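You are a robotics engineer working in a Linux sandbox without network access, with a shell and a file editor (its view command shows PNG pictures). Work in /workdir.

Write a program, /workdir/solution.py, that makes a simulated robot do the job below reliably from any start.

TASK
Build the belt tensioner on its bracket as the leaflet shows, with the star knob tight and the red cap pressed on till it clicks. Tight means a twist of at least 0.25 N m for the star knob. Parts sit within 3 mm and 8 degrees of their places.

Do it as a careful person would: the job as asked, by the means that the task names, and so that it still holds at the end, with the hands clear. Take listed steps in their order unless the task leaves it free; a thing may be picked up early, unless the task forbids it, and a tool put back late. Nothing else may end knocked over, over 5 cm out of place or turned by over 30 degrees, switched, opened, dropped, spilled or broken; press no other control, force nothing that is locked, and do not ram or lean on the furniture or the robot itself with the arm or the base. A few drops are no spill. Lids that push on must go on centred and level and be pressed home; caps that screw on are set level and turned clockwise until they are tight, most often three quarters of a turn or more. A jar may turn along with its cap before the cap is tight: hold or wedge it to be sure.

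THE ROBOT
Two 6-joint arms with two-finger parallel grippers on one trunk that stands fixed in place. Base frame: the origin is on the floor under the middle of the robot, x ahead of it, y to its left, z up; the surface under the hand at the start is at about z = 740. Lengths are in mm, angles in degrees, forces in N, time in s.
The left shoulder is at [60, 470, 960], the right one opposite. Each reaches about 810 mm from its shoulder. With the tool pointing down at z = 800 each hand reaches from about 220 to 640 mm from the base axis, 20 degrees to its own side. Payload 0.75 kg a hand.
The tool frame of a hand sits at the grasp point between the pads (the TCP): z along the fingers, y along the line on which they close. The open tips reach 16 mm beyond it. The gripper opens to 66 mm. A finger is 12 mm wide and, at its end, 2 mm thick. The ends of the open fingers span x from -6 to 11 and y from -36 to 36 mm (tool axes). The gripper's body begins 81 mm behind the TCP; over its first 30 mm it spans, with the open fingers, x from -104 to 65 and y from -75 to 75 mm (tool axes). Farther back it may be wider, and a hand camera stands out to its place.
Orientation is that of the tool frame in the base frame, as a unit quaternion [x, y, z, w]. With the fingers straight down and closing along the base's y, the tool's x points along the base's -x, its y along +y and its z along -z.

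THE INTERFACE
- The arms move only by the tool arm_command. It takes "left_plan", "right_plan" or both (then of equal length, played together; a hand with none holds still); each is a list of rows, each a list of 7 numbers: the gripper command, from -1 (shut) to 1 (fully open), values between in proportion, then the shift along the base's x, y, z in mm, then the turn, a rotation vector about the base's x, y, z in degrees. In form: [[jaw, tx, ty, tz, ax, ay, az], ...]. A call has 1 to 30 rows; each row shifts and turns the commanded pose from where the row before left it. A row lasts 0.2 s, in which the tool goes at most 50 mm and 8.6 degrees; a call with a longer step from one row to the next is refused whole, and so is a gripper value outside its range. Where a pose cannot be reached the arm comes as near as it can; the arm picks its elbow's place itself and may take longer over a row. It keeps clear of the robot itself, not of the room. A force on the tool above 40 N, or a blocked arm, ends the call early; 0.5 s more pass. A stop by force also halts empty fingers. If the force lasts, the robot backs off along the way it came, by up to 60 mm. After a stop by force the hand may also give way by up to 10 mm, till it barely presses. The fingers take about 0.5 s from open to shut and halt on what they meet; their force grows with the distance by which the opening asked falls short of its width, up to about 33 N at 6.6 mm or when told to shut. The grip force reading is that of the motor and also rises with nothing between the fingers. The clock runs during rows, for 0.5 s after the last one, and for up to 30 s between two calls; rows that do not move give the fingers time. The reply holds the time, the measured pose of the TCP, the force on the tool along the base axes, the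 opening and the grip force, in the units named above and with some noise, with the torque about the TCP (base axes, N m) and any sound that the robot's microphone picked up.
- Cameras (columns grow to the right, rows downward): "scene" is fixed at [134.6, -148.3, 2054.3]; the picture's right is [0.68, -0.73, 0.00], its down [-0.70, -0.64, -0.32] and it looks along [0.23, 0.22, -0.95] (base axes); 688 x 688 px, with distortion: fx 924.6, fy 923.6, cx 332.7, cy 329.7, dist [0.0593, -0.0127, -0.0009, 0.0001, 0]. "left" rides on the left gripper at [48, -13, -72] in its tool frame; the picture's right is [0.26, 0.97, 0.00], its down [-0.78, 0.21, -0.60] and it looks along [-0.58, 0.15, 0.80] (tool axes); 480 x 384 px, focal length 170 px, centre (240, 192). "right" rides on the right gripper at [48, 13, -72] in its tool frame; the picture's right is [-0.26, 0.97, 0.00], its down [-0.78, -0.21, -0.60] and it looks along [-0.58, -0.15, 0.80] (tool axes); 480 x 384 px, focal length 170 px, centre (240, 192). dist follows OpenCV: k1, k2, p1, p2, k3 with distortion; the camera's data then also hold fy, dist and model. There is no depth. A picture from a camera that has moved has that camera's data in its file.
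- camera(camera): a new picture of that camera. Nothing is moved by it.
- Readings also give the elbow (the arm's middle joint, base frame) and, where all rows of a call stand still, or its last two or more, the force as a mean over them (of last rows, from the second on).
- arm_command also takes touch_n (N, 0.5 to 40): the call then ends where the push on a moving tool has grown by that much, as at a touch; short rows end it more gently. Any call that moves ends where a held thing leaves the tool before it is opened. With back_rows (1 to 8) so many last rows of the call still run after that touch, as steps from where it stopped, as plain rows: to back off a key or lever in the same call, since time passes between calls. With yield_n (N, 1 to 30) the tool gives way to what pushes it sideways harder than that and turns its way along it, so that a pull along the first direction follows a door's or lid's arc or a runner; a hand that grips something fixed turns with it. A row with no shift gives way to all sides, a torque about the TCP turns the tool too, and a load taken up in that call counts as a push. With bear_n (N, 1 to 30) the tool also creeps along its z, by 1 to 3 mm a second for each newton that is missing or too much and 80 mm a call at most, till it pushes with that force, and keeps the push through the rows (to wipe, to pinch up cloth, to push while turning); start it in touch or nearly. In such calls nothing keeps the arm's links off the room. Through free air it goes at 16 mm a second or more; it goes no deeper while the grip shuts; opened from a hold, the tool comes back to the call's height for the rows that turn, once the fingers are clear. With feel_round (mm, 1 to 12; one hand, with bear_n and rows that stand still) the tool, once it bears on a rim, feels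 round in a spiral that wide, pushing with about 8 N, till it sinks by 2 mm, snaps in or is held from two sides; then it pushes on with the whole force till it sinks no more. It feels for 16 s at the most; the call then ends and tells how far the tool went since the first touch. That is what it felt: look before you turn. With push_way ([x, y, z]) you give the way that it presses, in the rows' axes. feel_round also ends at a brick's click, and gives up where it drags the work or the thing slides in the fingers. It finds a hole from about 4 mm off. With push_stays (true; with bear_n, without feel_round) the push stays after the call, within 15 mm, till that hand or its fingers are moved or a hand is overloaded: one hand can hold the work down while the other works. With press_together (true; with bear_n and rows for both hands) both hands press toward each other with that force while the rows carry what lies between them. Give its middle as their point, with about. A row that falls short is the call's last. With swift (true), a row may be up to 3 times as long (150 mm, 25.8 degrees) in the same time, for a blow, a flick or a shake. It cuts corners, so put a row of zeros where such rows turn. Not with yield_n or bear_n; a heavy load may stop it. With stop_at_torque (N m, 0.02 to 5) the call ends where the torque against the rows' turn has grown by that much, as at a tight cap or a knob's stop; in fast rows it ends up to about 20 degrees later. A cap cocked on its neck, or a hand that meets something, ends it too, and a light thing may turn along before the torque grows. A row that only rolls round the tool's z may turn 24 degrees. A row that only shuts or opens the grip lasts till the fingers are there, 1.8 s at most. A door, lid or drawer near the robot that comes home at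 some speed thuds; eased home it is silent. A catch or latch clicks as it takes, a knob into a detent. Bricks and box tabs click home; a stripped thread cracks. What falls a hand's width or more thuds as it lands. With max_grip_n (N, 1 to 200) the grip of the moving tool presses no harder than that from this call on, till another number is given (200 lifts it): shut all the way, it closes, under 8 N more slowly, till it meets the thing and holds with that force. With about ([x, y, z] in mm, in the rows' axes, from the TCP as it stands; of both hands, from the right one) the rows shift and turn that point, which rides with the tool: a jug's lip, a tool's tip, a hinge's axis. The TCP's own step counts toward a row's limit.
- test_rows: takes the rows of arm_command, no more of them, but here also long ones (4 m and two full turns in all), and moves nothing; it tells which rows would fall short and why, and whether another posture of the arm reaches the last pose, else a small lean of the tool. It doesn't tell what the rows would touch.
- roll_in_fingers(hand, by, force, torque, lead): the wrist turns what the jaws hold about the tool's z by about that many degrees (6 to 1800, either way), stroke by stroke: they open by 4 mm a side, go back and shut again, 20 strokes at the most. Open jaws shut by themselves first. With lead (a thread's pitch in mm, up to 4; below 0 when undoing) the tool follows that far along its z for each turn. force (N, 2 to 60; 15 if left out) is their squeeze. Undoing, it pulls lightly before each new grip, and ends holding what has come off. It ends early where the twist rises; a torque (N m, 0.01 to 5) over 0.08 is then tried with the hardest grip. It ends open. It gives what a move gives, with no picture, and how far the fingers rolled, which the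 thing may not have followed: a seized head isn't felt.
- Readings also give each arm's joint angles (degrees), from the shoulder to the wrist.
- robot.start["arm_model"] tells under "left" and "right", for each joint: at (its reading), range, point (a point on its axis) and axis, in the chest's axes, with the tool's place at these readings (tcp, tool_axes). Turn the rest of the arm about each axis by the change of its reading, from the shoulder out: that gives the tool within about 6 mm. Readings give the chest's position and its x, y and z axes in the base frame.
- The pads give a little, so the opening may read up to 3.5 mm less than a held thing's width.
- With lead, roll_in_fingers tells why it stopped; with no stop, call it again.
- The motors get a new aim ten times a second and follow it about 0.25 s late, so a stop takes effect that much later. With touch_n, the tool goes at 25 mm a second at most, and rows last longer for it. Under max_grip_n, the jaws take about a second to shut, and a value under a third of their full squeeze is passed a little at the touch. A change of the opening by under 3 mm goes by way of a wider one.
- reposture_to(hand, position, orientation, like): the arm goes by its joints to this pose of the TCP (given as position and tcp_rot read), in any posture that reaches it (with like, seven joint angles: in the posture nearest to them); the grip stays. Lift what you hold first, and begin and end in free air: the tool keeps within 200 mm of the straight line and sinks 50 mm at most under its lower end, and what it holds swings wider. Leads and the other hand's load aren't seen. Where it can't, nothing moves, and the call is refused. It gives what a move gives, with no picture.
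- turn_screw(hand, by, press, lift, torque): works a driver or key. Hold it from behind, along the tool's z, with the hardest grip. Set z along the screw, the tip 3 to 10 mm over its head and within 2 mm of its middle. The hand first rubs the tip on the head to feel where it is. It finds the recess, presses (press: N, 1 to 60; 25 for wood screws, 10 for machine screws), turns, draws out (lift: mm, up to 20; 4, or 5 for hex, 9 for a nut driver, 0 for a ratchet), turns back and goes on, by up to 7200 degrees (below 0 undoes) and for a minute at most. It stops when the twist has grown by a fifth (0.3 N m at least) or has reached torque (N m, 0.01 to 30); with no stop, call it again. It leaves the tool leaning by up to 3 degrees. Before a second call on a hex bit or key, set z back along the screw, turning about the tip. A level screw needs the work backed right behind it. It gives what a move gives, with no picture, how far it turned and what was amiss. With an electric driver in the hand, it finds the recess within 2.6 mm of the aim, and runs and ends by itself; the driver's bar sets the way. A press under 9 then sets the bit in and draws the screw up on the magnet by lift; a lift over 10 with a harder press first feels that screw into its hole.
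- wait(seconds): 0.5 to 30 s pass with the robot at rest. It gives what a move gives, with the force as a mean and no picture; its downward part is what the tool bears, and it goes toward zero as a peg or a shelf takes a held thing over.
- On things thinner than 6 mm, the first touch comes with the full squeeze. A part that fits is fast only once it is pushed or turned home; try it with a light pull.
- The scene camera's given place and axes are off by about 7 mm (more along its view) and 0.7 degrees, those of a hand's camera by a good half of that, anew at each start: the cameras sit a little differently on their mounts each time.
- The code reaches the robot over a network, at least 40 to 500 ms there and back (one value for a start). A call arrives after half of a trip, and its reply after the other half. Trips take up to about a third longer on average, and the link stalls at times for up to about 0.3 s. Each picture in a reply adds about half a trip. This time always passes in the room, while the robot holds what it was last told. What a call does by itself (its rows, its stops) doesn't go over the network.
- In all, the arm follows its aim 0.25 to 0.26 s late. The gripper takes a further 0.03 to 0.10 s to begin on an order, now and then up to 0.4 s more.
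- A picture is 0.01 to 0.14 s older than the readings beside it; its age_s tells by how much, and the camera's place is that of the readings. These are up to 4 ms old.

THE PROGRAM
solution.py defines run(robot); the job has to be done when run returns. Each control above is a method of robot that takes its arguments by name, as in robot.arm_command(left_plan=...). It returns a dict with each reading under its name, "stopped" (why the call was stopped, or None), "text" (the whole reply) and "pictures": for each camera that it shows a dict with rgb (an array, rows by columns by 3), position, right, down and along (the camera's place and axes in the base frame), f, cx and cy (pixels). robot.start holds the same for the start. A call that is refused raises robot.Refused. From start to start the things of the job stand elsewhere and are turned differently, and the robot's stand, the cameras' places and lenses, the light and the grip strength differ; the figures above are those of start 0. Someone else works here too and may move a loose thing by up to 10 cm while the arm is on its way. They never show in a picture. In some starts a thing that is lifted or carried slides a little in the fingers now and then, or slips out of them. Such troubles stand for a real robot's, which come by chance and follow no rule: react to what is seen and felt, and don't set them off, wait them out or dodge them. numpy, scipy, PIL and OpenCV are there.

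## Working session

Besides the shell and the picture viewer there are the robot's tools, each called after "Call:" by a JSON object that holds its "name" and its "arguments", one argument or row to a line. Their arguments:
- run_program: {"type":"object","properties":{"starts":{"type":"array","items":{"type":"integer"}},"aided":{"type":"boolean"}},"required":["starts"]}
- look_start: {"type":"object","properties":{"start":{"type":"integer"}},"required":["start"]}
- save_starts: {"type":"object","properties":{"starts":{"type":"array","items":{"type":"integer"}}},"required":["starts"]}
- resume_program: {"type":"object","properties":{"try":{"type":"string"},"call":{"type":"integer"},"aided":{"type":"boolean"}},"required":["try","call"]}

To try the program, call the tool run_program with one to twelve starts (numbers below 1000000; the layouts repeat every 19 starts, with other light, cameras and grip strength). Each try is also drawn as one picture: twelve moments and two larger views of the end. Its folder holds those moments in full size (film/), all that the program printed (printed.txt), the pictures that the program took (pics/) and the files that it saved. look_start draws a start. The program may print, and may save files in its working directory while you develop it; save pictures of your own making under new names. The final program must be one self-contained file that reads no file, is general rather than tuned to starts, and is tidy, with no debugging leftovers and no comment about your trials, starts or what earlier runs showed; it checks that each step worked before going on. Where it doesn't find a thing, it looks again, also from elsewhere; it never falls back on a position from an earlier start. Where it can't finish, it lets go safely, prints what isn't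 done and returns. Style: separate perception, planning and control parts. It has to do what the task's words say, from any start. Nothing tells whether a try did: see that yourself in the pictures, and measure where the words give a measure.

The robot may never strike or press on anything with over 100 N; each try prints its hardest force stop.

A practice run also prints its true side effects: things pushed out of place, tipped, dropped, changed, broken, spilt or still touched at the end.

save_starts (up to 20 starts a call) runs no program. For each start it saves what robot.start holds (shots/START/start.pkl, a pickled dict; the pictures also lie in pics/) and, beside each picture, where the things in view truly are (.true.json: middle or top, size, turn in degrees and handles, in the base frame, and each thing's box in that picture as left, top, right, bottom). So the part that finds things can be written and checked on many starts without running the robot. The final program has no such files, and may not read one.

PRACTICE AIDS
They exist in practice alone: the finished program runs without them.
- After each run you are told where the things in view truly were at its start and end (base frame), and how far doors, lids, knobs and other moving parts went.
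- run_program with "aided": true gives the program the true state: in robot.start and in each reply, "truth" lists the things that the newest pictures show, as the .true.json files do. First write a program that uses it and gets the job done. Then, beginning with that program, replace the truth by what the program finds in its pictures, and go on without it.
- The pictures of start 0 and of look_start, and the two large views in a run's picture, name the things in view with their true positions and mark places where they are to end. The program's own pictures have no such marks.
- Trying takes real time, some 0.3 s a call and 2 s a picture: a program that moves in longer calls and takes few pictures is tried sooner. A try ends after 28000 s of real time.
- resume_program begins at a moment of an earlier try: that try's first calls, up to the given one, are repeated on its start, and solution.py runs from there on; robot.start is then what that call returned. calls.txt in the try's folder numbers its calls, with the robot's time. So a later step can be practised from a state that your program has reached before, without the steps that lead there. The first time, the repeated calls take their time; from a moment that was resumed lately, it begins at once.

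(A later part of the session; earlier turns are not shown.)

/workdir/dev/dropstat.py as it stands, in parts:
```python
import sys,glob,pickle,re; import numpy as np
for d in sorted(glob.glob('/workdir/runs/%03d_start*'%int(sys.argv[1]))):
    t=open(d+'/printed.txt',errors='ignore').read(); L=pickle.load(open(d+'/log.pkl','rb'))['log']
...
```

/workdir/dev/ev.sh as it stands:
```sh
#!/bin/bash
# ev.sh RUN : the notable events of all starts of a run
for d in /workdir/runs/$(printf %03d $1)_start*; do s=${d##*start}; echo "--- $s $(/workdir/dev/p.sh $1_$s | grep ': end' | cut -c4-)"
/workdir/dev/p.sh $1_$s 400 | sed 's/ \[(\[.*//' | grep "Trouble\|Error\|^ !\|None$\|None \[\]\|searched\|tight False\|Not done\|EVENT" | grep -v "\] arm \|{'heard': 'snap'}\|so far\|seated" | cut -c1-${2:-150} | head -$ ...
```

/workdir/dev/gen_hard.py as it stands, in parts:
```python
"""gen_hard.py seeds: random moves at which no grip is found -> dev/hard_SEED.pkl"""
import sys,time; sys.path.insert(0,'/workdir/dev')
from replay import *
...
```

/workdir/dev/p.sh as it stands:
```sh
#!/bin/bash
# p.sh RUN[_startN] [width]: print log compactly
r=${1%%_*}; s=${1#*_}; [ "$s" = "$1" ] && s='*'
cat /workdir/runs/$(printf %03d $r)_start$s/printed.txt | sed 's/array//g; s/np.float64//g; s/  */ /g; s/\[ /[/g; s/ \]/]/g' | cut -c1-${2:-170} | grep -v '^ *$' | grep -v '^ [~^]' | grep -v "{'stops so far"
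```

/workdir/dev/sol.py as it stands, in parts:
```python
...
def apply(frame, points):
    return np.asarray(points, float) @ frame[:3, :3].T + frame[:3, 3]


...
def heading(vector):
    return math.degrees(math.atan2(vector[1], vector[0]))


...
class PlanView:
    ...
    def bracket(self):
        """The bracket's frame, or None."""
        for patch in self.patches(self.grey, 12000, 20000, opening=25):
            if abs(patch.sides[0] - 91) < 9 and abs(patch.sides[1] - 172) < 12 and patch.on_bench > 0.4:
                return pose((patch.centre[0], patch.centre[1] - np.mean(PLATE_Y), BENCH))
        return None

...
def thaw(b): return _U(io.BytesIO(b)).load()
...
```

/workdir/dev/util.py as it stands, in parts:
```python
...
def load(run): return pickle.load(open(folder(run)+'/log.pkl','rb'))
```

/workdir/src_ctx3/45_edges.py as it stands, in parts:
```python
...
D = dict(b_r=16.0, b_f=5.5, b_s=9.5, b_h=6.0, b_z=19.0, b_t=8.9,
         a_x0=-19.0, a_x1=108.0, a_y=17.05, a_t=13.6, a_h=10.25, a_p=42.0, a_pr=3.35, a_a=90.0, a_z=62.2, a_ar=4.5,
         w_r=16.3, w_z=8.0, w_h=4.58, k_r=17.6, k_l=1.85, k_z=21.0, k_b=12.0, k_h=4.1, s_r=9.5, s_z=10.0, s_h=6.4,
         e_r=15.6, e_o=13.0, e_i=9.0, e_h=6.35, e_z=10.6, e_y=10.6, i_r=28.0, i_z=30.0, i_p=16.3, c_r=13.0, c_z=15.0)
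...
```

Call:
{"name": "run_program", "arguments": {
  "starts": [2012,2013,2014,2015,2016,2017,2018,2019,2020,2021,2022,2009],
  "aided": true
}}

```text
start 2012: the program ran to its end; ended at 525 s after 255 calls; force stops 0; side effects: none; picture: runs/045_start2012/film.png
truly, at the start (base frame, mm): flanged bush middle [391.0, 30.0, 750.0], turned -101.0 degrees; tensioner arm middle [605.0, 276.0, 771.0], turned -48.0 degrees; clamp washer middle [453.0, 312.0, 744.0], turned -128.0 degrees; axle spacer middle [501.0, -17.0, 745.0], turned 89.0 degrees; sealed bearing middle [517.0, -79.0, 745.0], turned -177.0 degrees; flanged idler middle [634.0, 137.0, 755.0], turned -147.0 degrees; sealed bearing middle [436.0, -82.0, 745.0], turned 112.0 degrees; star knob middle [724.0, 343.0, 752.0], turned 129.0 degrees; retaining cap middle [516.0, 250.0, 747.0], turned -47.0 degrees
truly, at the end (base frame, mm): tensioner arm middle [520.0, 101.0, 787.0], turned -90.0 degrees; clamp washer middle [520.0, 144.0, 774.0], turned -122.0 degrees; sealed bearing middle [520.0, 55.0, 805.0], turned -159.0 degrees; flanged idler middle [521.0, 55.0, 795.0], turned -167.0 degrees; star knob middle [520.0, 145.0, 789.0], turned 29.0 degrees; retaining cap middle [520.0, 55.0, 818.0], turned -84.0 degrees

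start 2013: the program ran to its end; ended at 538 s after 273 calls; force stops 0; side effects: none; picture: runs/045_start2013/film.png
truly, at the start (base frame, mm): flanged bush middle [619.0, 60.0, 750.0], turned 160.0 degrees; tensioner arm middle [375.0, 363.0, 771.0], turned 53.0 degrees; clamp washer middle [642.0, 179.0, 744.0], turned -2.0 degrees; axle spacer middle [632.0, 258.0, 745.0], turned 56.0 degrees; sealed bearing middle [437.0, -45.0, 745.0], turned 107.0 degrees; flanged idler middle [316.0, -49.0, 755.0], turned 104.0 degrees; sealed bearing middle [573.0, -240.0, 745.0], turned 40.0 degrees; star knob middle [618.0, 315.0, 752.0], turned 86.0 degrees; retaining cap middle [376.0, 193.0, 747.0], turned -41.0 degrees
truly, at the end (base frame, mm): tensioner arm middle [520.0, 101.0, 787.0], turned -90.0 degrees; clamp washer middle [521.0, 145.0, 774.0], turned 4.0 degrees; flanged idler middle [521.0, 55.0, 795.0], turned 135.0 degrees; sealed bearing middle [521.0, 55.0, 805.0], turned 43.0 degrees; star knob middle [520.0, 145.0, 789.0], turned -6.0 degrees; retaining cap middle [520.0, 55.0, 818.0], turned -17.0 degrees

start 2014: the program ran to its end; ended at 598 s after 286 calls; force stops 0; side effects: none; picture: runs/045_start2014/film.png
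truly, at the start (base frame, mm): flanged bush middle [408.0, 126.0, 750.0], turned 137.0 degrees; tensioner arm middle [625.0, 157.0, 771.0], turned -90.0 degrees; clamp washer middle [480.0, 419.0, 744.0], turned 0.0 degrees; axle spacer middle [456.0, -21.0, 745.0], turned -93.0 degrees; sealed bearing middle [433.0, 35.0, 745.0], turned -161.0 degrees; flanged idler middle [611.0, 4.0, 755.0], turned -109.0 degrees; sealed bearing middle [503.0, -132.0, 745.0], turned 87.0 degrees; star knob middle [336.0, 283.0, 752.0], turned 171.0 degrees; retaining cap middle [383.0, -249.0, 747.0], turned 125.0 degrees
truly, at the end (base frame, mm): flanged bush middle [520.0, 145.0, 760.0], turned 153.0 degrees; tensioner arm middle [520.0, 101.0, 787.0], turned -89.0 degrees; clamp washer middle [520.0, 145.0, 774.0], turned -6.0 degrees; sealed bearing middle [522.0, 55.0, 785.0], turned -155.0 degrees; flanged idler middle [522.0, 55.0, 795.0], turned -45.0 degrees; sealed bearing middle [522.0, 55.0, 805.0], turned 112.0 degrees; star knob middle [520.0, 145.0, 789.0], turned 89.0 degrees; retaining cap middle [522.0, 55.0, 818.0], turned -164.0 degrees

start 2015: the program ran to its end; ended at 594 s after 271 calls; force stops 0; side effects: none; picture: runs/045_start2015/film.png
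truly, at the start (base frame, mm): flanged bush middle [392.0, 263.0, 750.0], turned 119.0 degrees; tensioner arm middle [573.0, 404.0, 771.0], turned 45.0 degrees; clamp washer middle [676.0, 212.0, 744.0], turned -52.0 degrees; axle spacer middle [370.0, -147.0, 745.0], turned 133.0 degrees; sealed bearing middle [434.0, -57.0, 745.0], turned -134.0 degrees; flanged idler middle [600.0, -150.0, 755.0], turned -53.0 degrees; sealed bearing middle [398.0, 165.0, 745.0], turned 81.0 degrees; star knob middle [552.0, 307.0, 752.0], turned 164.0 degrees; retaining cap middle [610.0, 95.0, 747.0], turned -53.0 degrees
truly, at the end (base frame, mm): tensioner arm middle [520.0, 151.0, 787.0], turned -90.0 degrees; clamp washer middle [521.0, 195.0, 774.0], turned -74.0 degrees; sealed bearing middle [520.0, 106.0, 805.0], turned -87.0 degrees; flanged idler middle [520.0, 106.0, 795.0], turned 23.0 degrees; star knob middle [520.0, 195.0, 789.0], turned 89.0 degrees; retaining cap middle [520.0, 105.0, 818.0], turned -78.0 degrees

start 2016: the program ran to its end; ended at 555 s after 292 calls; force stops 0; side effects: none; picture: runs/045_start2016/film.png
truly, at the start (base frame, mm): flanged bush middle [552.0, 210.0, 750.0], turned 112.0 degrees; tensioner arm middle [314.0, 172.0, 771.0], turned -37.0 degrees; clamp washer middle [371.0, 42.0, 744.0], turned -58.0 degrees; axle spacer middle [676.0, -377.0, 745.0], turned -65.0 degrees; sealed bearing middle [706.0, 253.0, 745.0], turned -31.0 degrees; flanged idler middle [588.0, -218.0, 755.0], turned 9.0 degrees; sealed bearing middle [588.0, -290.0, 745.0], turned 142.0 degrees; star knob middle [508.0, 511.0, 752.0], turned 52.0 degrees; retaining cap middle [481.0, 70.0, 747.0], turned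 145.0 degrees
truly, at the end (base frame, mm): tensioner arm middle [570.0, 51.0, 787.0], turned -90.0 degrees; clamp washer middle [570.0, 94.0, 774.0], turned -29.0 degrees; sealed bearing middle [570.0, 5.0, 805.0], turned -48.0 degrees; flanged idler middle [570.0, 6.0, 795.0], turned 3.0 degrees; star knob middle [570.0, 95.0, 789.0], turned -4.0 degrees; retaining cap middle [570.0, 6.0, 818.0], turned 129.0 degrees

start 2017: the program ran to its end; ended at 544 s after 290 calls; force stops 0; side effects: none; picture: runs/045_start2017/film.png
truly, at the start (base frame, mm): flanged bush middle [539.0, 254.0, 750.0], turned 109.0 degrees; tensioner arm middle [300.0, 23.0, 771.0], turned -75.0 degrees; clamp washer middle [648.0, 330.0, 744.0], turned 171.0 degrees; axle spacer middle [615.0, 17.0, 745.0], turned 33.0 degrees; sealed bearing middle [389.0, -412.0, 745.0], turned 61.0 degrees; flanged idler middle [498.0, -267.0, 755.0], turned 161.0 degrees; sealed bearing middle [268.0, -195.0, 745.0], turned -43.0 degrees; star knob middle [421.0, 20.0, 752.0], turned -79.0 degrees; retaining cap middle [357.0, -211.0, 747.0], turned 32.0 degrees
truly, at the end (base frame, mm): tensioner arm middle [520.0, -50.0, 787.0], turned -89.0 degrees; clamp washer middle [520.0, -6.0, 774.0], turned 128.0 degrees; axle spacer middle [521.0, -95.0, 775.0], turned -60.0 degrees; sealed bearing middle [522.0, -95.0, 805.0], turned 54.0 degrees; flanged idler middle [522.0, -95.0, 795.0], turned 165.0 degrees; star knob middle [520.0, -5.0, 789.0], turned -152.0 degrees; retaining cap middle [521.0, -95.0, 818.0], turned -1.0 degrees

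start 2018: the program ran to its end; ended at 567 s after 284 calls; force stops 1, the hardest at 40 N; side effects: none; picture: runs/045_start2018/film.png
truly, at the start (base frame, mm): flanged bush middle [303.0, 228.0, 750.0], turned -19.0 degrees; tensioner arm middle [472.0, 72.0, 771.0], turned -133.0 degrees; clamp washer middle [610.0, 310.0, 744.0], turned 77.0 degrees; axle spacer middle [385.0, -104.0, 745.0], turned 165.0 degrees; sealed bearing middle [584.0, -275.0, 745.0], turned -41.0 degrees; flanged idler middle [729.0, -351.0, 755.0], turned -129.0 degrees; sealed bearing middle [372.0, -194.0, 745.0], turned 35.0 degrees; star knob middle [459.0, 203.0, 752.0], turned -65.0 degrees; retaining cap middle [666.0, -171.0, 747.0], turned -81.0 degrees
truly, at the end (base frame, mm): tensioner arm middle [520.0, -49.0, 787.0], turned -90.0 degrees; clamp washer middle [520.0, -5.0, 774.0], turned 33.0 degrees; axle spacer middle [521.0, -94.0, 775.0], turned 141.0 degrees; sealed bearing middle [521.0, -94.0, 805.0], turned -10.0 degrees; flanged idler middle [521.0, -95.0, 795.0], turned -88.0 degrees; star knob middle [520.0, -5.0, 789.0], turned 168.0 degrees; retaining cap middle [521.0, -94.0, 818.0], turned -79.0 degrees

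start 2019: the program ran to its end; ended at 587 s after 278 calls; force stops 0; side effects: none; picture: runs/045_start2019/film.png
truly, at the start (base frame, mm): flanged bush middle [688.0, 314.0, 750.0], turned -124.0 degrees; tensioner arm middle [382.0, 380.0, 771.0], turned 73.0 degrees; clamp washer middle [471.0, 231.0, 744.0], turned -52.0 degrees; axle spacer middle [549.0, 187.0, 745.0], turned -106.0 degrees; sealed bearing middle [534.0, -163.0, 745.0], turned 146.0 degrees; flanged idler middle [611.0, -96.0, 755.0], turned 64.0 degrees; sealed bearing middle [447.0, -253.0, 745.0], turned 129.0 degrees; star knob middle [574.0, 253.0, 752.0], turned 70.0 degrees; retaining cap middle [429.0, 78.0, 747.0], turned -59.0 degrees
truly, at the end (base frame, mm): tensioner arm middle [520.0, 51.0, 787.0], turned -90.0 degrees; clamp washer middle [521.0, 95.0, 774.0], turned -74.0 degrees; axle spacer middle [520.0, 5.0, 775.0], turned -135.0 degrees; sealed bearing middle [520.0, 6.0, 805.0], turned 151.0 degrees; flanged idler middle [520.0, 6.0, 795.0], turned 82.0 degrees; sealed bearing middle [520.0, 6.0, 785.0], turned 172.0 degrees; star knob middle [520.0, 95.0, 789.0], turned -21.0 degrees; retaining cap middle [520.0, 5.0, 818.0], turned -65.0 degrees

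start 2020: the program ran to its end; ended at 573 s after 301 calls; force stops 0; side effects: none; picture: runs/045_start2020/film.png
truly, at the start (base frame, mm): flanged bush middle [431.0, 98.0, 750.0], turned -78.0 degrees; tensioner arm middle [459.0, 399.0, 771.0], turned -162.0 degrees; clamp washer middle [398.0, -95.0, 744.0], turned -137.0 degrees; axle spacer middle [543.0, -359.0, 745.0], turned 70.0 degrees; sealed bearing middle [574.0, -183.0, 745.0], turned 125.0 degrees; flanged idler middle [613.0, -311.0, 755.0], turned -44.0 degrees; sealed bearing middle [440.0, -360.0, 745.0], turned 167.0 degrees; star knob middle [572.0, 62.0, 752.0], turned 51.0 degrees; retaining cap middle [316.0, -182.0, 747.0], turned -50.0 degrees
truly, at the end (base frame, mm): tensioner arm middle [520.0, -49.0, 787.0], turned -90.0 degrees; clamp washer middle [520.0, -5.0, 774.0], turned -157.0 degrees; sealed bearing middle [519.0, -95.0, 805.0], turned 136.0 degrees; flanged idler middle [520.0, -95.0, 795.0], turned -4.0 degrees; star knob middle [520.0, -5.0, 789.0], turned -15.0 degrees; retaining cap middle [519.0, -95.0, 818.0], turned -89.0 degrees

start 2021: the program ran to its end; ended at 670 s after 311 calls; force stops 0; side effects: none; picture: runs/045_start2021/film.png
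truly, at the start (base frame, mm): flanged bush middle [488.0, 267.0, 750.0], turned -28.0 degrees; tensioner arm middle [518.0, 45.0, 771.0], turned 163.0 degrees; clamp washer middle [646.0, -212.0, 744.0], turned 32.0 degrees; axle spacer middle [610.0, -107.0, 745.0], turned 91.0 degrees; sealed bearing middle [433.0, -288.0, 745.0], turned 179.0 degrees; flanged idler middle [473.0, -396.0, 755.0], turned 103.0 degrees; sealed bearing middle [415.0, -138.0, 745.0], turned -42.0 degrees; star knob middle [283.0, 39.0, 752.0], turned 35.0 degrees; retaining cap middle [585.0, -321.0, 747.0], turned 45.0 degrees
truly, at the end (base frame, mm): flanged bush middle [520.0, -105.0, 760.0], turned -106.0 degrees; tensioner arm middle [520.0, -149.0, 787.0], turned -89.0 degrees; clamp washer middle [520.0, -105.0, 774.0], turned 55.0 degrees; sealed bearing middle [521.0, -195.0, 805.0], turned -164.0 degrees; flanged idler middle [521.0, -195.0, 795.0], turned 106.0 degrees; sealed bearing middle [521.0, -195.0, 785.0], turned -48.0 degrees; star knob middle [520.0, -105.0, 789.0], turned -74.0 degrees; retaining cap middle [521.0, -195.0, 818.0], turned 69.0 degrees

start 2022: the program ran to its end; ended at 530 s after 279 calls; force stops 0; side effects: none; picture: runs/045_start2022/film.png
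truly, at the start (base frame, mm): flanged bush middle [349.0, 165.0, 750.0], turned 68.0 degrees; tensioner arm middle [577.0, 307.0, 771.0], turned -154.0 degrees; clamp washer middle [583.0, 215.0, 744.0], turned 73.0 degrees; axle spacer middle [628.0, -65.0, 745.0], turned 30.0 degrees; sealed bearing middle [405.0, 186.0, 745.0], turned 4.0 degrees; flanged idler middle [527.0, -139.0, 755.0], turned 0.0 degrees; sealed bearing middle [442.0, -145.0, 745.0], turned 59.0 degrees; star knob middle [435.0, -53.0, 752.0], turned 85.0 degrees; retaining cap middle [513.0, 195.0, 747.0], turned 142.0 degrees
truly, at the end (base frame, mm): tensioner arm middle [520.0, 51.0, 787.0], turned -90.0 degrees; clamp washer middle [520.0, 95.0, 774.0], turned 54.0 degrees; flanged idler middle [520.0, 5.0, 795.0], turned 18.0 degrees; sealed bearing middle [520.0, 6.0, 805.0], turned 43.0 degrees; star knob middle [520.0, 95.0, 789.0], turned 53.0 degrees; retaining cap middle [520.0, 6.0, 818.0], turned 115.0 degrees

start 2009: the program ran to its end; ended at 627 s after 275 calls; force stops 0; side effects: none; picture: runs/045_start2009/film.png
truly, at the start (base frame, mm): flanged bush middle [419.0, 127.0, 750.0], turned 130.0 degrees; tensioner arm middle [625.0, 215.0, 771.0], turned 133.0 degrees; clamp washer middle [437.0, 196.0, 744.0], turned -168.0 degrees; axle spacer middle [398.0, -39.0, 745.0], turned -168.0 degrees; sealed bearing middle [643.0, -294.0, 745.0], turned -20.0 degrees; flanged idler middle [609.0, -69.0, 755.0], turned 15.0 degrees; sealed bearing middle [396.0, -236.0, 745.0], turned -85.0 degrees; star knob middle [528.0, 226.0, 752.0], turned -63.0 degrees; retaining cap middle [289.0, -59.0, 747.0], turned -129.0 degrees
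truly, at the end (base frame, mm): tensioner arm middle [520.0, 101.0, 787.0], turned -90.0 degrees; clamp washer middle [521.0, 145.0, 774.0], turned -178.0 degrees; sealed bearing middle [520.0, 55.0, 805.0], turned -2.0 degrees; flanged idler middle [520.0, 55.0, 795.0], turned 23.0 degrees; star knob middle [520.0, 145.0, 789.0], turned -139.0 degrees; retaining cap middle [520.0, 55.0, 818.0], turned -95.0 degrees
```

```bash
cd /workdir && dev/ev.sh 45; grep -h "is built" runs/045_*/printed.txt | cut -c25-60 | tr '\n' ' '
```

```text
--- 2009 call 275 real 867s: end
--- 2012 call 255 real 732s: end
--- 2013 call 273 real 768s: end
[248] EVENT tamped 0.88
--- 2014 call 286 real 899s: end
[4] overview None []
--- 2015 call 271 real 794s: end
--- 2016 call 292 real 864s: end
--- 2017 call 290 real 763s: end
--- 2018 call 284 real 831s: end
[48] locate tensioner arm 7/171 [480.43 112.03 740.] None
 ! 115 arm_command {'stopped': 'stopped in row 3 (left hand): the force on the tool passed its limit at 40 N (the readings are from after the stop); t
--- 2019 call 278 real 835s: end
[160] locate axle spacer 6/64 [547.91 199.16 740.] None
[160] locate axle spacer 12/64 [547.91 199.16 740.] None
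[162] searched [547.91 199.16 745.] [('cap', ([428., 91.])), ('bearing', ([441., -237.])), ('bearing', ([529., -149.])), ('idler', ([606., -83.])), ('
--- 2020 call 301 real 836s: end
--- 2021 call 311 real 971s: end
[103] locate clamp washer 0/72 [652.7 -208.14 740.32] None
--- 2022 call 279 real 766s: end
[256] EVENT tamped 0.43
the knob took 0.48 N m and the cap c the knob took 0.51 N m and the cap c the knob took 0.42 N m and the cap c the knob took 0.53 N m and the cap c the knob took 0.45 N m and the cap c the knob took 0.42 N m and the cap c the knob took 0.36 N m and the cap c the knob took 0.45 N m and the cap c the knob took 0.66 N m and the cap c the knob took 0.52 N m and the cap c the knob took 0.57 N m and the cap c the knob took 0.48 N m and the cap c 
```

```bash
cd /workdir && dev/p.sh 45_2018 260 | sed 's/ \[(\[.*//' | awk '/^\[10[5-9]\]|^\[11[0-9]\]|^\[12[0-6]\]| ! /' ; echo; dev/p.sh 45_2014 200 | head -8; echo;  dev/p.sh 45_2013 200 | sed 's/ \[(\[.*//' | awk '/^\[23[0-9]\]|^\[24[0-9]\]/'
```

```text
[105] at grip [-0.33 -0.47 0.29 0.15 -0.07 -0.25]
[106] closed 35.1 23.4 [0.44 -1.18 0.28 -0.18 -0.4 -0.02]
[108] hold 66/66 35.1 [0.27 -0.13 1.46 0.73 0.48 -0.03]
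[110] bracket 126/126 [-0.18 0.01 0.1]
[110] hold 64/68 35.1 [0.16 -0.06 0.96 0.46 0.94 0.26]
[114] bracket 127/127 [0.01 0. -0.06]
[114] hold 63/66 35.1 [0.1 -0.13 0.93 0.5 1.15 0.15]
[114] off [-0.18 1.67 11.66 0.25 0.06 -0.01]
 ! 115 arm_command {'stopped': 'stopped in row 3 (left hand): the force on the tool passed its limit at 40 N (the readings are from after the stop); the commanded pose is now the measured one', 'stopped in row 3 (left hand)': 'the force on the tool passed its 
[115] down 2.86 [-1.03 0.77 1.78] [-3.4, 6.7, -1.5]
[116] down -4.5 [-0.58 0.38 1.4] [-16.2, 18.5, 12.5]
[118] pull 0.52 [13.0, -14.5, -12.3]
[119] stroke left -30 7
[121] bracket 133/139
[123] turned 60.0 0.16 35.3 [-12.2, 10.2, 4.3] [0.12 0.24 0.28 0.31 -0. 0.02]
[125] turned 120.0 0.1 35.7 [-8.8, 6.7, 0.2] [-0.35 -0.32 -1.29 0.17 -0.32 0.06]
 ! 280 arm_command {'heard': 'snap'}

== call 0 real 0s: flanged bush
[4] overview None []
[12] calibrate right 76/76 76/76 76/76 75/76 127/127 127/127 213/213 126/137 [-0.38 0.12 -0.25 1.4 1.81 -3.03 0. -0.07 -0.03 0. 0.07 0. -4.17 0.34 -0.31 0.07 0.22 0.2 -1.11 0.18 -0.21 1.42 -6.03 -0.03
[21] calibrate left 213/213 126/137 76/76 73/76 76/76 50/54 280/280 243/243 198/198 197/197 [-0.53 -0.13 0.24 3.06 -0.4 -0.12 0. -0.01 0.04 0. -0.04 0. -2.15 2.38 -3.07 0.07 -0.42 0.27 0.07 -0.09 0.14
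[21] plan flanged bush left (27, 132, ([516.25, 140.62, 750.]), (0.09))
[24] locate flanged bush 87/87 [406.69 119.05 740.] [-2.19 3.33 -0.23 0. 0. -0.] [([408.0, 126.0, 750.0], [740.0, 759.0], 137.0, 0)]
[24] plan flanged bush left (27, 132, ([516.25, 140.62, 750.]), (0.09))
[26] locate flanged bush 87/87 [404.49 122.38 739.77] [0.48 -0.22 0.28 0. 0. 0.] [([408.0, 126.0, 750.0], [740.0, 759.0], 137.0, 0)]

[230] down 14.68 [-1.28 0.94 13.34] [2.6, 4.6, 1.6]
[231] down 10.34 [-1.26 0.99 8.67] [0.3, -1.1, 3.0]
[232] down 0.67 [-0.33 0.33 0.61] [-0.7, -1.3, 4.3]
[235] seated 123/123 81/88 [-0.03 0.24 6.52 0.8 1.15 -0.]
[244] press 6.0 [1.11 0.19 -6.27] [1.2, -1.7, 2.2]
[245] press 9.0 [1.54 0.13 -9.26] [0.1, 0.4, 1.8]
[246] press 12.0 [1.87 -0.15 -9.56] [3.0, -2.7, 7.9]
[247] press 15.0 [2.02 -0.36 -9.93] [-2.9, 0.9, 8.5]
[248] press 18.0 [2.88 -0.93 -9.93] [0.7, -1.9, 11.7]
[248] EVENT tamped 0.88
[249] plan retaining cap left (27, 156, ([522.42, 56.82, 809.5]), (0.23))
```

```bash
cd /workdir && grep -o "passed its limit at [0-9]* N" runs/0{3[4-9],4}*/printed.txt | uniq | sed 's/runs.//; s/.printed.txt:passed its limit at//' | tr '\n' ';'; python3 - <<'E'
import pickle,sys
sys.path.insert(0,'dev')
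L=pickle.load(open('runs/045_start2018/log.pkl','rb'))['log']
import numpy as np
np.set_printoptions(precision=2,suppress=True,linewidth=200)
for n,name,k,o,H in L:
    if n in (113,115,116):
        print(n,np.array(k['left_plan'])); print(o['left_position'],o['left_force'],o['left_moment'],o['left_joint angles'], o['time_s'])
E
```

```text
034_start125 40 N;035_start209 40 N;035_start210 40 N;037_start301 40 N;037_start303 40 N;038_start312 40 N;038_start315 40 N;040_start328 40 N;042_start341 40 N;042_start341 50 N;042_start341 40 N;042_start341 53 N;042_start341 40 N;042_start341 53 N;042_start341 44 N;042_start341 49 N;042_start341 40 N;042_start341 62 N;042_start341 40 N;042_start341 58 N;042_start341 40 N;042_start341 61 N;042_start341 40 N;042_start341 57 N;042_start341 40 N;042_start341 49 N;042_start342 40 N;042_start344 40 N;045_start2018 40 N;113 [[-1.    0.16 -0.52  1.26 -0.14 -0.09 -0.02]
 [-1.   -0.94  1.98 -2.47  0.51  0.32  0.12]]
[510.6, -1.7, 813.3] [-6.5, 10.3, 1.5] [-0.11, -0.1, -0.11] [53.9, 59.9, 0.0, 45.4, -31.2, 56.8, -112.8] 206.8
115 [[-1.    0.42 -0.62  0.44 -0.07  0.    0.02]
 [-1.    0.12 -0.9  -2.6  -0.    0.    0.  ]
 [-1.    0.02 -0.13 -0.37 -0.    0.    0.  ]]
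[509.9, -2.7, 809.3] [-3.4, 6.7, -1.5] [-0.05, -0.27, -0.08] [54.0, 60.4, 0.0, 45.0, -30.9, 56.9, -113.2] 208.8
116 [[-1.   -0.27  0.55 -7.8   0.36  0.23  0.  ]
 [-1.    0.55 -0.17 -2.44 -0.08 -0.14  0.13]
 [-1.    0.54 -0.17 -2.44 -0.08 -0.14  0.12]
 [-1.    0.32 -0.1  -1.46 -0.05 -0.08  0.07]]
[510.2, -3.1, 808.8] [-16.2, 18.5, 12.5] [-0.07, 0.09, -0.02] [54.1, 60.8, 0.0, 44.3, -31.4, 57.3, -112.7] 210.3
```

```bash
cd /workdir && for r in 34_125 35_209 35_210 37_301 37_303 38_312 38_315 40_328 42_342 42_344; do echo "-- $r"; dev/p.sh $r 110 | sed 's/ \[(\[.*//' | awk '/^== call/ && !/aligned/{step=$0} /stopped in row/{print step; print prev; getline; print; exit} {prev=$0 ~ /^==/ ? prev : $0}'; done
```

```text
-- 34_125
== call 110 real 524s: star knob
[125] off [-1.15 1.16 9.13 0.23 3.47 -0.1]
[126] down 0.33 [-1.96 -0.13 0.02] [4.1, -5.1, -2.0]
-- 35_209
== call 95 real 376s: star knob
[110] off [-0.61 -0.55 13.34 -0.04 0.36 -0.24]
[111] down -0.46 [0.11 -0.25 1.98] [-4.5, 4.0, 0.0]
-- 35_210
== call 150 real 611s: tighten
[152] bracket 137/137
[154] turned 150.0 -0.2 14.8 [0.5, 0.2, -5.6] [19.89 5.7 -0.37 -1.47 -4.02 4.35]
-- 37_301
== call 92 real 211s: star knob
[108] down 4.2 [2.17 -1.31 5.32] [-2.1, 0.8, 2.2]
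[109] down 2.32 [0.22 -0.83 2.84] [-0.4, 0.5, 0.5]
-- 37_303
== call 92 real 197s: star knob
[106] down 3.59 [-2.1 0.8 2.6] [-5.0, 3.1, 2.8]
[107] down -4.5 [0.59 0.38 2.92] [2.3, -0.1, 1.7]
-- 38_312
== call 217 real 577s: sealed bearing
[225] at grip [-0.76 -0.08 0.22 0.24 0.29 -0.16]
[226] closed 35.1 0.0 [1.85 -0.15 0.12 0.55 -0.13 -0.6]
-- 38_315
== call 0 real 0s: flanged bush
[39] down 6.54 [1.23 -2.51 15.38] [-4.8, 5.1, 10.2]
[40] down 1.38 [0.98 -2.02 9.19] [1.2, -1.5, 3.2]
-- 40_328
== call 163 real 400s: sealed bearing
[171] at grip [-1.51 -0. 0.01 -0.33 -0.01 0.35]
[172] closed 34.3 0.0 [0.08 0.09 0. -0.44 0.04 0.8]
-- 42_342
== call 156 real 446s: star knob
[176] off [0.85 0.51 14.15 0.22 0. 0.06]
[177] down 0.35 [0.18 -0.18 0.01] [3.1, -1.7, 0.6]
-- 42_344
== call 317 real 967s: sealed bearing
[332] hold 115/116 31.2 [-0.51 -0.05 -1.36 0.02 3.01 -0.]
Trouble: the sealed bearing has slipped out of the fingers.
```

Call:
{"name": "run_program", "arguments": {
  "starts": [2023,2024,2025,2026,2027,2028,2029,2030,2031,2032,2033,2034],
  "aided": true
}}

```text
start 2023: the program ran to its end; ended at 553 s after 299 calls; force stops 0; side effects: none; picture: runs/046_start2023/film.png
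truly, at the start (base frame, mm): flanged bush middle [578.0, 124.0, 750.0], turned 70.0 degrees; tensioner arm middle [429.0, 374.0, 771.0], turned 167.0 degrees; clamp washer middle [413.0, 237.0, 744.0], turned -55.0 degrees; axle spacer middle [350.0, -123.0, 745.0], turned 71.0 degrees; sealed bearing middle [538.0, -192.0, 745.0], turned 30.0 degrees; flanged idler middle [639.0, -41.0, 755.0], turned 32.0 degrees; sealed bearing middle [586.0, -249.0, 745.0], turned 1.0 degrees; star knob middle [434.0, 120.0, 752.0], turned 70.0 degrees; retaining cap middle [434.0, -257.0, 747.0], turned -6.0 degrees
truly, at the end (base frame, mm): tensioner arm middle [520.0, -49.0, 787.0], turned -90.0 degrees; clamp washer middle [520.0, -5.0, 774.0], turned -34.0 degrees; sealed bearing middle [520.0, -95.0, 785.0], turned 38.0 degrees; flanged idler middle [521.0, -95.0, 795.0], turned 72.0 degrees; sealed bearing middle [520.0, -95.0, 805.0], turned 20.0 degrees; star knob middle [520.0, -5.0, 789.0], turned -36.0 degrees; retaining cap middle [520.0, -95.0, 818.0], turned -21.0 degrees

start 2024: the program ran to its end; ended at 515 s after 256 calls; force stops 0; side effects: none; picture: runs/046_start2024/film.png
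truly, at the start (base frame, mm): flanged bush middle [637.0, 107.0, 750.0], turned 45.0 degrees; tensioner arm middle [576.0, 263.0, 771.0], turned -52.0 degrees; clamp washer middle [376.0, 118.0, 744.0], turned 156.0 degrees; axle spacer middle [444.0, -13.0, 745.0], turned -83.0 degrees; sealed bearing middle [349.0, -54.0, 745.0], turned -8.0 degrees; flanged idler middle [597.0, -97.0, 755.0], turned 65.0 degrees; sealed bearing middle [446.0, -105.0, 745.0], turned -38.0 degrees; star knob middle [469.0, 398.0, 752.0], turned -66.0 degrees; retaining cap middle [433.0, 41.0, 747.0], turned 54.0 degrees
truly, at the end (base frame, mm): tensioner arm middle [520.0, 51.0, 787.0], turned -90.0 degrees; clamp washer middle [520.0, 95.0, 774.0], turned 146.0 degrees; sealed bearing middle [521.0, 6.0, 785.0], turned 10.0 degrees; flanged idler middle [521.0, 6.0, 795.0], turned 80.0 degrees; sealed bearing middle [521.0, 6.0, 805.0], turned -19.0 degrees; star knob middle [520.0, 95.0, 789.0], turned -175.0 degrees; retaining cap middle [521.0, 6.0, 818.0], turned 45.0 degrees

start 2025: the program ran to its end; ended at 671 s after 335 calls; force stops 0; side effects: none; picture: runs/046_start2025/film.png
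truly, at the start (base frame, mm): flanged bush middle [363.0, 83.0, 750.0], turned 5.0 degrees; tensioner arm middle [601.0, 131.0, 771.0], turned -28.0 degrees; clamp washer middle [466.0, 203.0, 744.0], turned 11.0 degrees; axle spacer middle [581.0, -197.0, 745.0], turned 30.0 degrees; sealed bearing middle [314.0, -64.0, 745.0], turned -92.0 degrees; flanged idler middle [468.0, -337.0, 755.0], turned 111.0 degrees; sealed bearing middle [555.0, -257.0, 745.0], turned 114.0 degrees; star knob middle [393.0, 283.0, 752.0], turned -91.0 degrees; retaining cap middle [613.0, 51.0, 747.0], turned 94.0 degrees
truly, at the end (base frame, mm): tensioner arm middle [520.0, -49.0, 787.0], turned -90.0 degrees; clamp washer middle [520.0, -5.0, 774.0], turned 14.0 degrees; flanged idler middle [521.0, -95.0, 795.0], turned 150.0 degrees; sealed bearing middle [521.0, -95.0, 805.0], turned 127.0 degrees; star knob middle [520.0, -5.0, 789.0], turned 157.0 degrees; retaining cap middle [521.0, -94.0, 818.0], turned 17.0 degrees

start 2026: the program ran to its end; ended at 546 s after 257 calls; force stops 0; side effects: none; picture: runs/046_start2026/film.png
truly, at the start (base frame, mm): flanged bush middle [274.0, 299.0, 750.0], turned -106.0 degrees; tensioner arm middle [448.0, 256.0, 771.0], turned 144.0 degrees; clamp washer middle [606.0, 274.0, 744.0], turned 156.0 degrees; axle spacer middle [600.0, -176.0, 745.0], turned 153.0 degrees; sealed bearing middle [621.0, 215.0, 745.0], turned 4.0 degrees; flanged idler middle [475.0, -52.0, 755.0], turned 83.0 degrees; sealed bearing middle [601.0, -61.0, 745.0], turned -36.0 degrees; star knob middle [642.0, 367.0, 752.0], turned -164.0 degrees; retaining cap middle [339.0, -182.0, 747.0], turned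 89.0 degrees
truly, at the end (base frame, mm): tensioner arm middle [521.0, 101.0, 787.0], turned -89.0 degrees; clamp washer middle [520.0, 145.0, 774.0], turned 137.0 degrees; sealed bearing middle [521.0, 55.0, 805.0], turned -17.0 degrees; flanged idler middle [522.0, 55.0, 795.0], turned 103.0 degrees; star knob middle [520.0, 145.0, 789.0], turned 125.0 degrees; retaining cap middle [521.0, 55.0, 818.0], turned 37.0 degrees

start 2027: the program ran to its end; ended at 524 s after 281 calls; force stops 0; side effects: none; picture: runs/046_start2027/film.png
truly, at the start (base frame, mm): flanged bush middle [405.0, 70.0, 750.0], turned 23.0 degrees; tensioner arm middle [522.0, 191.0, 771.0], turned -65.0 degrees; clamp washer middle [609.0, 371.0, 744.0], turned 23.0 degrees; axle spacer middle [597.0, -291.0, 745.0], turned 61.0 degrees; sealed bearing middle [489.0, -190.0, 745.0], turned 70.0 degrees; flanged idler middle [351.0, -47.0, 755.0], turned 138.0 degrees; sealed bearing middle [576.0, -178.0, 745.0], turned 93.0 degrees; star knob middle [655.0, 181.0, 752.0], turned 10.0 degrees; retaining cap middle [331.0, -147.0, 747.0], turned 84.0 degrees; leaflet middle [781.0, -125.0, 873.0], turned -98.0 degrees
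truly, at the end (base frame, mm): tensioner arm middle [520.0, -49.0, 787.0], turned -90.0 degrees; clamp washer middle [521.0, -5.0, 774.0], turned -31.0 degrees; sealed bearing middle [520.0, -94.0, 785.0], turned 63.0 degrees; flanged idler middle [520.0, -94.0, 795.0], turned 118.0 degrees; sealed bearing middle [520.0, -94.0, 805.0], turned 98.0 degrees; star knob middle [520.0, -5.0, 789.0], turned -71.0 degrees; retaining cap middle [520.0, -94.0, 818.0], turned 48.0 degrees

start 2028: the program ran to its end; ended at 562 s after 267 calls; force stops 0; side effects: none; picture: runs/046_start2028/film.png
truly, at the start (base frame, mm): flanged bush middle [419.0, 127.0, 750.0], turned 130.0 degrees; tensioner arm middle [625.0, 215.0, 771.0], turned 133.0 degrees; clamp washer middle [437.0, 196.0, 744.0], turned -168.0 degrees; axle spacer middle [398.0, -39.0, 745.0], turned -168.0 degrees; sealed bearing middle [643.0, -294.0, 745.0], turned -20.0 degrees; flanged idler middle [609.0, -69.0, 755.0], turned 15.0 degrees; sealed bearing middle [396.0, -236.0, 745.0], turned -85.0 degrees; star knob middle [528.0, 226.0, 752.0], turned -63.0 degrees; retaining cap middle [289.0, -59.0, 747.0], turned -129.0 degrees
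truly, at the end (base frame, mm): tensioner arm middle [520.0, 101.0, 787.0], turned -90.0 degrees; clamp washer middle [520.0, 145.0, 774.0], turned -176.0 degrees; sealed bearing middle [520.0, 55.0, 805.0], turned -2.0 degrees; flanged idler middle [520.0, 55.0, 795.0], turned 30.0 degrees; star knob middle [520.0, 145.0, 789.0], turned -131.0 degrees; retaining cap middle [520.0, 55.0, 818.0], turned -93.0 degrees

start 2029: the program ran to its end; ended at 521 s after 293 calls; force stops 0; side effects: none; picture: runs/046_start2029/film.png
truly, at the start (base frame, mm): flanged bush middle [690.0, 228.0, 750.0], turned -147.0 degrees; tensioner arm middle [515.0, 336.0, 771.0], turned -133.0 degrees; clamp washer middle [621.0, 89.0, 744.0], turned 130.0 degrees; axle spacer middle [441.0, -52.0, 745.0], turned -100.0 degrees; sealed bearing middle [518.0, -27.0, 745.0], turned 173.0 degrees; flanged idler middle [553.0, -192.0, 755.0], turned 96.0 degrees; sealed bearing middle [375.0, -148.0, 745.0], turned 86.0 degrees; star knob middle [301.0, 289.0, 752.0], turned -42.0 degrees; retaining cap middle [394.0, 90.0, 747.0], turned -113.0 degrees
truly, at the end (base frame, mm): tensioner arm middle [521.0, 150.0, 787.0], turned -90.0 degrees; clamp washer middle [520.0, 195.0, 774.0], turned 158.0 degrees; sealed bearing middle [520.0, 105.0, 805.0], turned -169.0 degrees; flanged idler middle [520.0, 105.0, 795.0], turned 177.0 degrees; star knob middle [520.0, 195.0, 789.0], turned -145.0 degrees; retaining cap middle [520.0, 105.0, 818.0], turned -114.0 degrees

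start 2030: the program ran to its end; ended at 579 s after 291 calls; force stops 0; side effects: none; picture: runs/046_start2030/film.png
truly, at the start (base frame, mm): flanged bush middle [429.0, 233.0, 750.0], turned -119.0 degrees; tensioner arm middle [531.0, 424.0, 771.0], turned 115.0 degrees; clamp washer middle [627.0, 206.0, 744.0], turned 93.0 degrees; axle spacer middle [617.0, -33.0, 745.0], turned 138.0 degrees; sealed bearing middle [500.0, -130.0, 745.0], turned 176.0 degrees; flanged idler middle [511.0, -11.0, 755.0], turned 102.0 degrees; sealed bearing middle [308.0, 33.0, 745.0], turned 103.0 degrees; star knob middle [323.0, 347.0, 752.0], turned -39.0 degrees; retaining cap middle [431.0, -244.0, 747.0], turned 155.0 degrees
truly, at the end (base frame, mm): tensioner arm middle [521.0, 151.0, 787.0], turned -89.0 degrees; clamp washer middle [519.0, 195.0, 774.0], turned 94.0 degrees; sealed bearing middle [522.0, 105.0, 805.0], turned -178.0 degrees; flanged idler middle [522.0, 105.0, 795.0], turned 117.0 degrees; star knob middle [520.0, 195.0, 789.0], turned -94.0 degrees; retaining cap middle [521.0, 106.0, 818.0], turned -169.0 degrees

start 2031: the program ran to its end; ended at 472 s after 265 calls; force stops 0; side effects: none; picture: runs/046_start2031/film.png
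truly, at the start (base frame, mm): flanged bush middle [391.0, 30.0, 750.0], turned -101.0 degrees; tensioner arm middle [605.0, 276.0, 771.0], turned -48.0 degrees; clamp washer middle [453.0, 312.0, 744.0], turned -128.0 degrees; axle spacer middle [501.0, -17.0, 745.0], turned 89.0 degrees; sealed bearing middle [517.0, -79.0, 745.0], turned -177.0 degrees; flanged idler middle [634.0, 137.0, 755.0], turned -147.0 degrees; sealed bearing middle [436.0, -82.0, 745.0], turned 112.0 degrees; star knob middle [724.0, 343.0, 752.0], turned 129.0 degrees; retaining cap middle [516.0, 250.0, 747.0], turned -47.0 degrees
truly, at the end (base frame, mm): tensioner arm middle [521.0, 100.0, 787.0], turned -89.0 degrees; clamp washer middle [520.0, 145.0, 774.0], turned -122.0 degrees; flanged idler middle [521.0, 55.0, 795.0], turned -164.0 degrees; sealed bearing middle [521.0, 55.0, 805.0], turned 141.0 degrees; star knob middle [520.0, 145.0, 789.0], turned 15.0 degrees; retaining cap middle [521.0, 55.0, 818.0], turned -53.0 degrees

start 2032: the program ran to its end; ended at 547 s after 311 calls; force stops 0; side effects: none; picture: runs/046_start2032/film.png
truly, at the start (base frame, mm): flanged bush middle [619.0, 60.0, 750.0], turned 160.0 degrees; tensioner arm middle [375.0, 363.0, 771.0], turned 53.0 degrees; clamp washer middle [642.0, 179.0, 744.0], turned -2.0 degrees; axle spacer middle [632.0, 258.0, 745.0], turned 56.0 degrees; sealed bearing middle [437.0, -45.0, 745.0], turned 107.0 degrees; flanged idler middle [316.0, -49.0, 755.0], turned 104.0 degrees; sealed bearing middle [573.0, -240.0, 745.0], turned 40.0 degrees; star knob middle [618.0, 314.0, 752.0], turned 86.0 degrees; retaining cap middle [376.0, 193.0, 747.0], turned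 -41.0 degrees
truly, at the end (base frame, mm): tensioner arm middle [520.0, 101.0, 787.0], turned -90.0 degrees; clamp washer middle [520.0, 145.0, 774.0], turned -11.0 degrees; flanged idler middle [520.0, 55.0, 795.0], turned 134.0 degrees; sealed bearing middle [521.0, 55.0, 805.0], turned 2.0 degrees; star knob middle [520.0, 145.0, 789.0], turned -9.0 degrees; retaining cap middle [520.0, 55.0, 818.0], turned -71.0 degrees

start 2033: the program ran to its end; ended at 614 s after 278 calls; force stops 0; side effects: none; picture: runs/046_start2033/film.png
truly, at the start (base frame, mm): flanged bush middle [408.0, 126.0, 750.0], turned 137.0 degrees; tensioner arm middle [625.0, 157.0, 771.0], turned -90.0 degrees; clamp washer middle [480.0, 419.0, 744.0], turned 0.0 degrees; axle spacer middle [456.0, -21.0, 745.0], turned -93.0 degrees; sealed bearing middle [433.0, 35.0, 745.0], turned -160.0 degrees; flanged idler middle [611.0, 4.0, 755.0], turned -109.0 degrees; sealed bearing middle [503.0, -132.0, 745.0], turned 87.0 degrees; star knob middle [336.0, 283.0, 752.0], turned 171.0 degrees; retaining cap middle [383.0, -249.0, 747.0], turned 125.0 degrees
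truly, at the end (base frame, mm): tensioner arm middle [521.0, 101.0, 787.0], turned -88.0 degrees; clamp washer middle [520.0, 145.0, 774.0], turned -6.0 degrees; sealed bearing middle [522.0, 56.0, 785.0], turned -155.0 degrees; flanged idler middle [522.0, 56.0, 795.0], turned -30.0 degrees; sealed bearing middle [522.0, 55.0, 805.0], turned 120.0 degrees; star knob middle [520.0, 145.0, 789.0], turned 88.0 degrees; retaining cap middle [522.0, 56.0, 818.0], turned -162.0 degrees

start 2034: the program ran to its end; ended at 589 s after 282 calls; force stops 0; side effects: none; picture: runs/046_start2034/film.png
truly, at the start (base frame, mm): flanged bush middle [392.0, 263.0, 750.0], turned 119.0 degrees; tensioner arm middle [573.0, 404.0, 771.0], turned 45.0 degrees; clamp washer middle [676.0, 212.0, 744.0], turned -52.0 degrees; axle spacer middle [370.0, -147.0, 745.0], turned 133.0 degrees; sealed bearing middle [434.0, -57.0, 745.0], turned -134.0 degrees; flanged idler middle [600.0, -150.0, 755.0], turned -53.0 degrees; sealed bearing middle [398.0, 165.0, 745.0], turned 81.0 degrees; star knob middle [552.0, 307.0, 752.0], turned 164.0 degrees; retaining cap middle [610.0, 95.0, 747.0], turned -53.0 degrees
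truly, at the end (base frame, mm): tensioner arm middle [520.0, 151.0, 787.0], turned -90.0 degrees; clamp washer middle [520.0, 194.0, 774.0], turned -84.0 degrees; sealed bearing middle [520.0, 105.0, 805.0], turned -104.0 degrees; flanged idler middle [519.0, 105.0, 795.0], turned 29.0 degrees; star knob middle [520.0, 195.0, 789.0], turned 73.0 degrees; retaining cap middle [520.0, 105.0, 818.0], turned -80.0 degrees
```

```bash
cd /workdir && dev/ev.sh 46 | grep -v "^---.*end$" ; grep -h -o "took [0-9.]* N" runs/046_*/printed.txt | tr '\n' ' '
```

```text
[24] locate flanged bush 4/89 [601.57 139.46 740.] None
[50] locate tensioner arm 22/153 [569.39 143.46 740.] None
[50] locate tensioner arm 25/150 [569.39 143.46 740.] None
[52] searched [617.24 118.43 746.8] [('bearing', ([321., -77.])), ('bearing', ([567., -268.])), ('cap', ([622., 42.])), ('knob', ([397., 273.])), ('sp
 ! 65 arm_command {'stopped': 'stopped in row 11 (left hand): the held thing left the tool; the commanded pose is now the measured one', 'stopped in r
Trouble: the tensioner arm has slipped out of the fingers.
Trouble: the fingers missed the flanged bush.
[232] locate sealed bearing 3/124 [491.25 -133.12 740.] None
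 ! 167 arm_command {'stopped': 'stopped in row 10 (left hand): the held thing left the tool; the commanded pose is now the measured one', 'stopped in 
Trouble: the sealed bearing has slipped out of the fingers.
 ! 78 arm_command {'stopped': 'stopped in row 8 (left hand): the held thing left the tool; the commanded pose is now the measured one', 'stopped in ro
Trouble: the clamp washer has slipped out of the fingers.
 ! 257 arm_command {'stopped': 'stopped in row 2 (right hand): the held thing left the tool; the commanded pose is now the measured one', 'stopped in 
Trouble: the sealed bearing has slipped out of the fingers.
[55] hold 16/148 34.0 None
Trouble: the tensioner arm does not lie right in the fingers.
 ! 56 arm_command {'stopped': 'stopped in row 1 (left hand): the held thing left the tool; the commanded pose is now the measured one', 'stopped in ro
took 0.46 N took 0.37 N took 0.34 N took 0.42 N took 0.46 N took 0.41 N took 0.39 N took 0.36 N took 0.47 N took 0.36 N took 0.54 N took 0.45 N 
```

```bash
cd /workdir && cat dev/util.py | head -30; cat > dev/axle.py <<'E'
import sys,glob,pickle,collections
sys.path.insert(0,'/workdir/dev')
import numpy as np, sol
from sol import *
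rows=[]
for d in sorted(sum([glob.glob('/workdir/runs/%03d_start*'%int(r)) for r in sys.argv[1:]],[])):
    try: D=pickle.load(open(d+'/log.pkl','rb'))
    except Exception: continue
    try: J=thaw(D['snaps'][max(D['snaps'])])
    except Exception as e: print(d,e); continue
    b=J.bench
    if len(b.mounted)<9: continue
    arm=b.mounted[1].frame; ax=apply(arm,(90,0,0))-b.bracket[:3,3]
    T=[o['truth'] for _,_,_,o,_ in D['log'] if 'truth' in o][-6:]
    t={x['name']:x['centre'] for tt in T for x in tt}
    f=lambda n:(t[n][0]-20+25)%50-25 if n in t else np.nan
    rows.append((ax[0],d[-13:].replace('start',''),int(d.split('start')[1])%19,round(heading(arm[:3,0])+90,1),f('flanged idler'),f('retaining cap')))
rows.sort()
print(len(rows),np.round([r[0] for r in rows],1))
for r in rows[:3]+rows[-12:]: print(round(r[0],2),*r[1:])
print(collections.Counter(r[4] for r in rows))
E
python3 dev/axle.py 37 38 40 45 46
```

```text
import numpy as np, cv2, pickle, json
def proj(p,P):
    P=np.asarray(P,float)-p['position']
    x=P@p['right'];y=P@p['down'];z=P@p['along']; x=x/z;y=y/z
    if 'dist' in p:
        k1,k2,p1,p2,k3=p['dist']; r=x*x+y*y; g=1+k1*r+k2*r*r+k3*r**3
        x,y=x*g+2*p1*x*y+p2*(r+2*x*x),y*g+p1*(r+2*y*y)+2*p2*x*y
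    return np.stack([p['f']*x+p['cx'],p.get('fy',p['f'])*y+p['cy']],-1)
def ortho(p,z,x0,x1,y0,y1,s=1):
    X,Y=np.meshgrid(np.arange(x1,x0,-s),np.arange(y1,y0,-s),indexing='ij')
    uv=proj(p,np.stack([X,Y,X*0+z],-1)).astype(np.float32)
    return cv2.remap(p['rgb'],uv[...,0],uv[...,1],cv2.INTER_CUBIC)
def truth(i):
    T={}
    for j in ([i,19] if i%19==0 else [i]):
      for c in ['scene','left','right']:
        for t in json.load(open(f'/workdir/shots/{j%19 if j!=19 else 19}/pics/000_{c}.true.json'))['things']:
            T[(t['name'],tuple(t['centre']))]=t
    return list(T.values())
def grid(ims,n):
    ims=list(ims)
    while len(ims)%n: ims.append(np.zeros_like(ims[0]))
    return np.vstack([np.hstack(ims[i:i+n]) for i in range(0,len(ims),n)])
def folder(run):
    import glob
    r,_,s=str(run).partition('_'); return glob.glob(f'/workdir/runs/{int(r):03d}_start{s or "*"}')[0]
def load(run): return pickle.load(open(folder(run)+'/log.pkl','rb'))
57 [-1.1 -1.1 -1.  -0.8 -0.8 -0.6 -0.6 -0.5 -0.5 -0.5 -0.4 -0.4 -0.3 -0.3 -0.3 -0.3 -0.2 -0.2 -0.1 -0.1 -0.1 -0.1 -0.  -0.   0.   0.   0.1  0.1  0.1  0.1  0.1  0.2  0.2  0.2  0.2  0.3  0.3  0.3  0.3
  0.4  0.4  0.4  0.4  0.5  0.6  0.6  0.6  0.8  0.8  0.8  0.9  1.   1.1  1.1  1.2  1.3  1.3]
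-1.13 /037_310 6 -1.0 -1.0 -1.0
-1.07 /040_325 2 -1.3 0.0 -1.0
-0.95 /037_306 2 -1.0 0.0 -1.0
0.58 /037_304 0 0.3 1.0 1.0
0.64 /038_319 15 0.2 1.0 1.0
0.76 /037_302 17 0.8 1.0 1.0
0.79 045_2021 7 0.6 1.0 1.0
0.82 /038_318 14 0.4 1.0 1.0
0.89 046_2031 17 0.8 1.0 1.0
1.01 046_2033 0 1.1 2.0 2.0
1.05 /040_329 6 0.8 1.0 1.0
1.11 046_2030 16 1.0 2.0 1.0
1.17 045_2017 3 1.0 2.0 1.0
1.31 045_2014 0 1.3 2.0 2.0
1.34 /040_323 0 1.3 2.0 2.0
Counter({0.0: 27, 1.0: 22, 2.0: 6, -1.0: 2})
```

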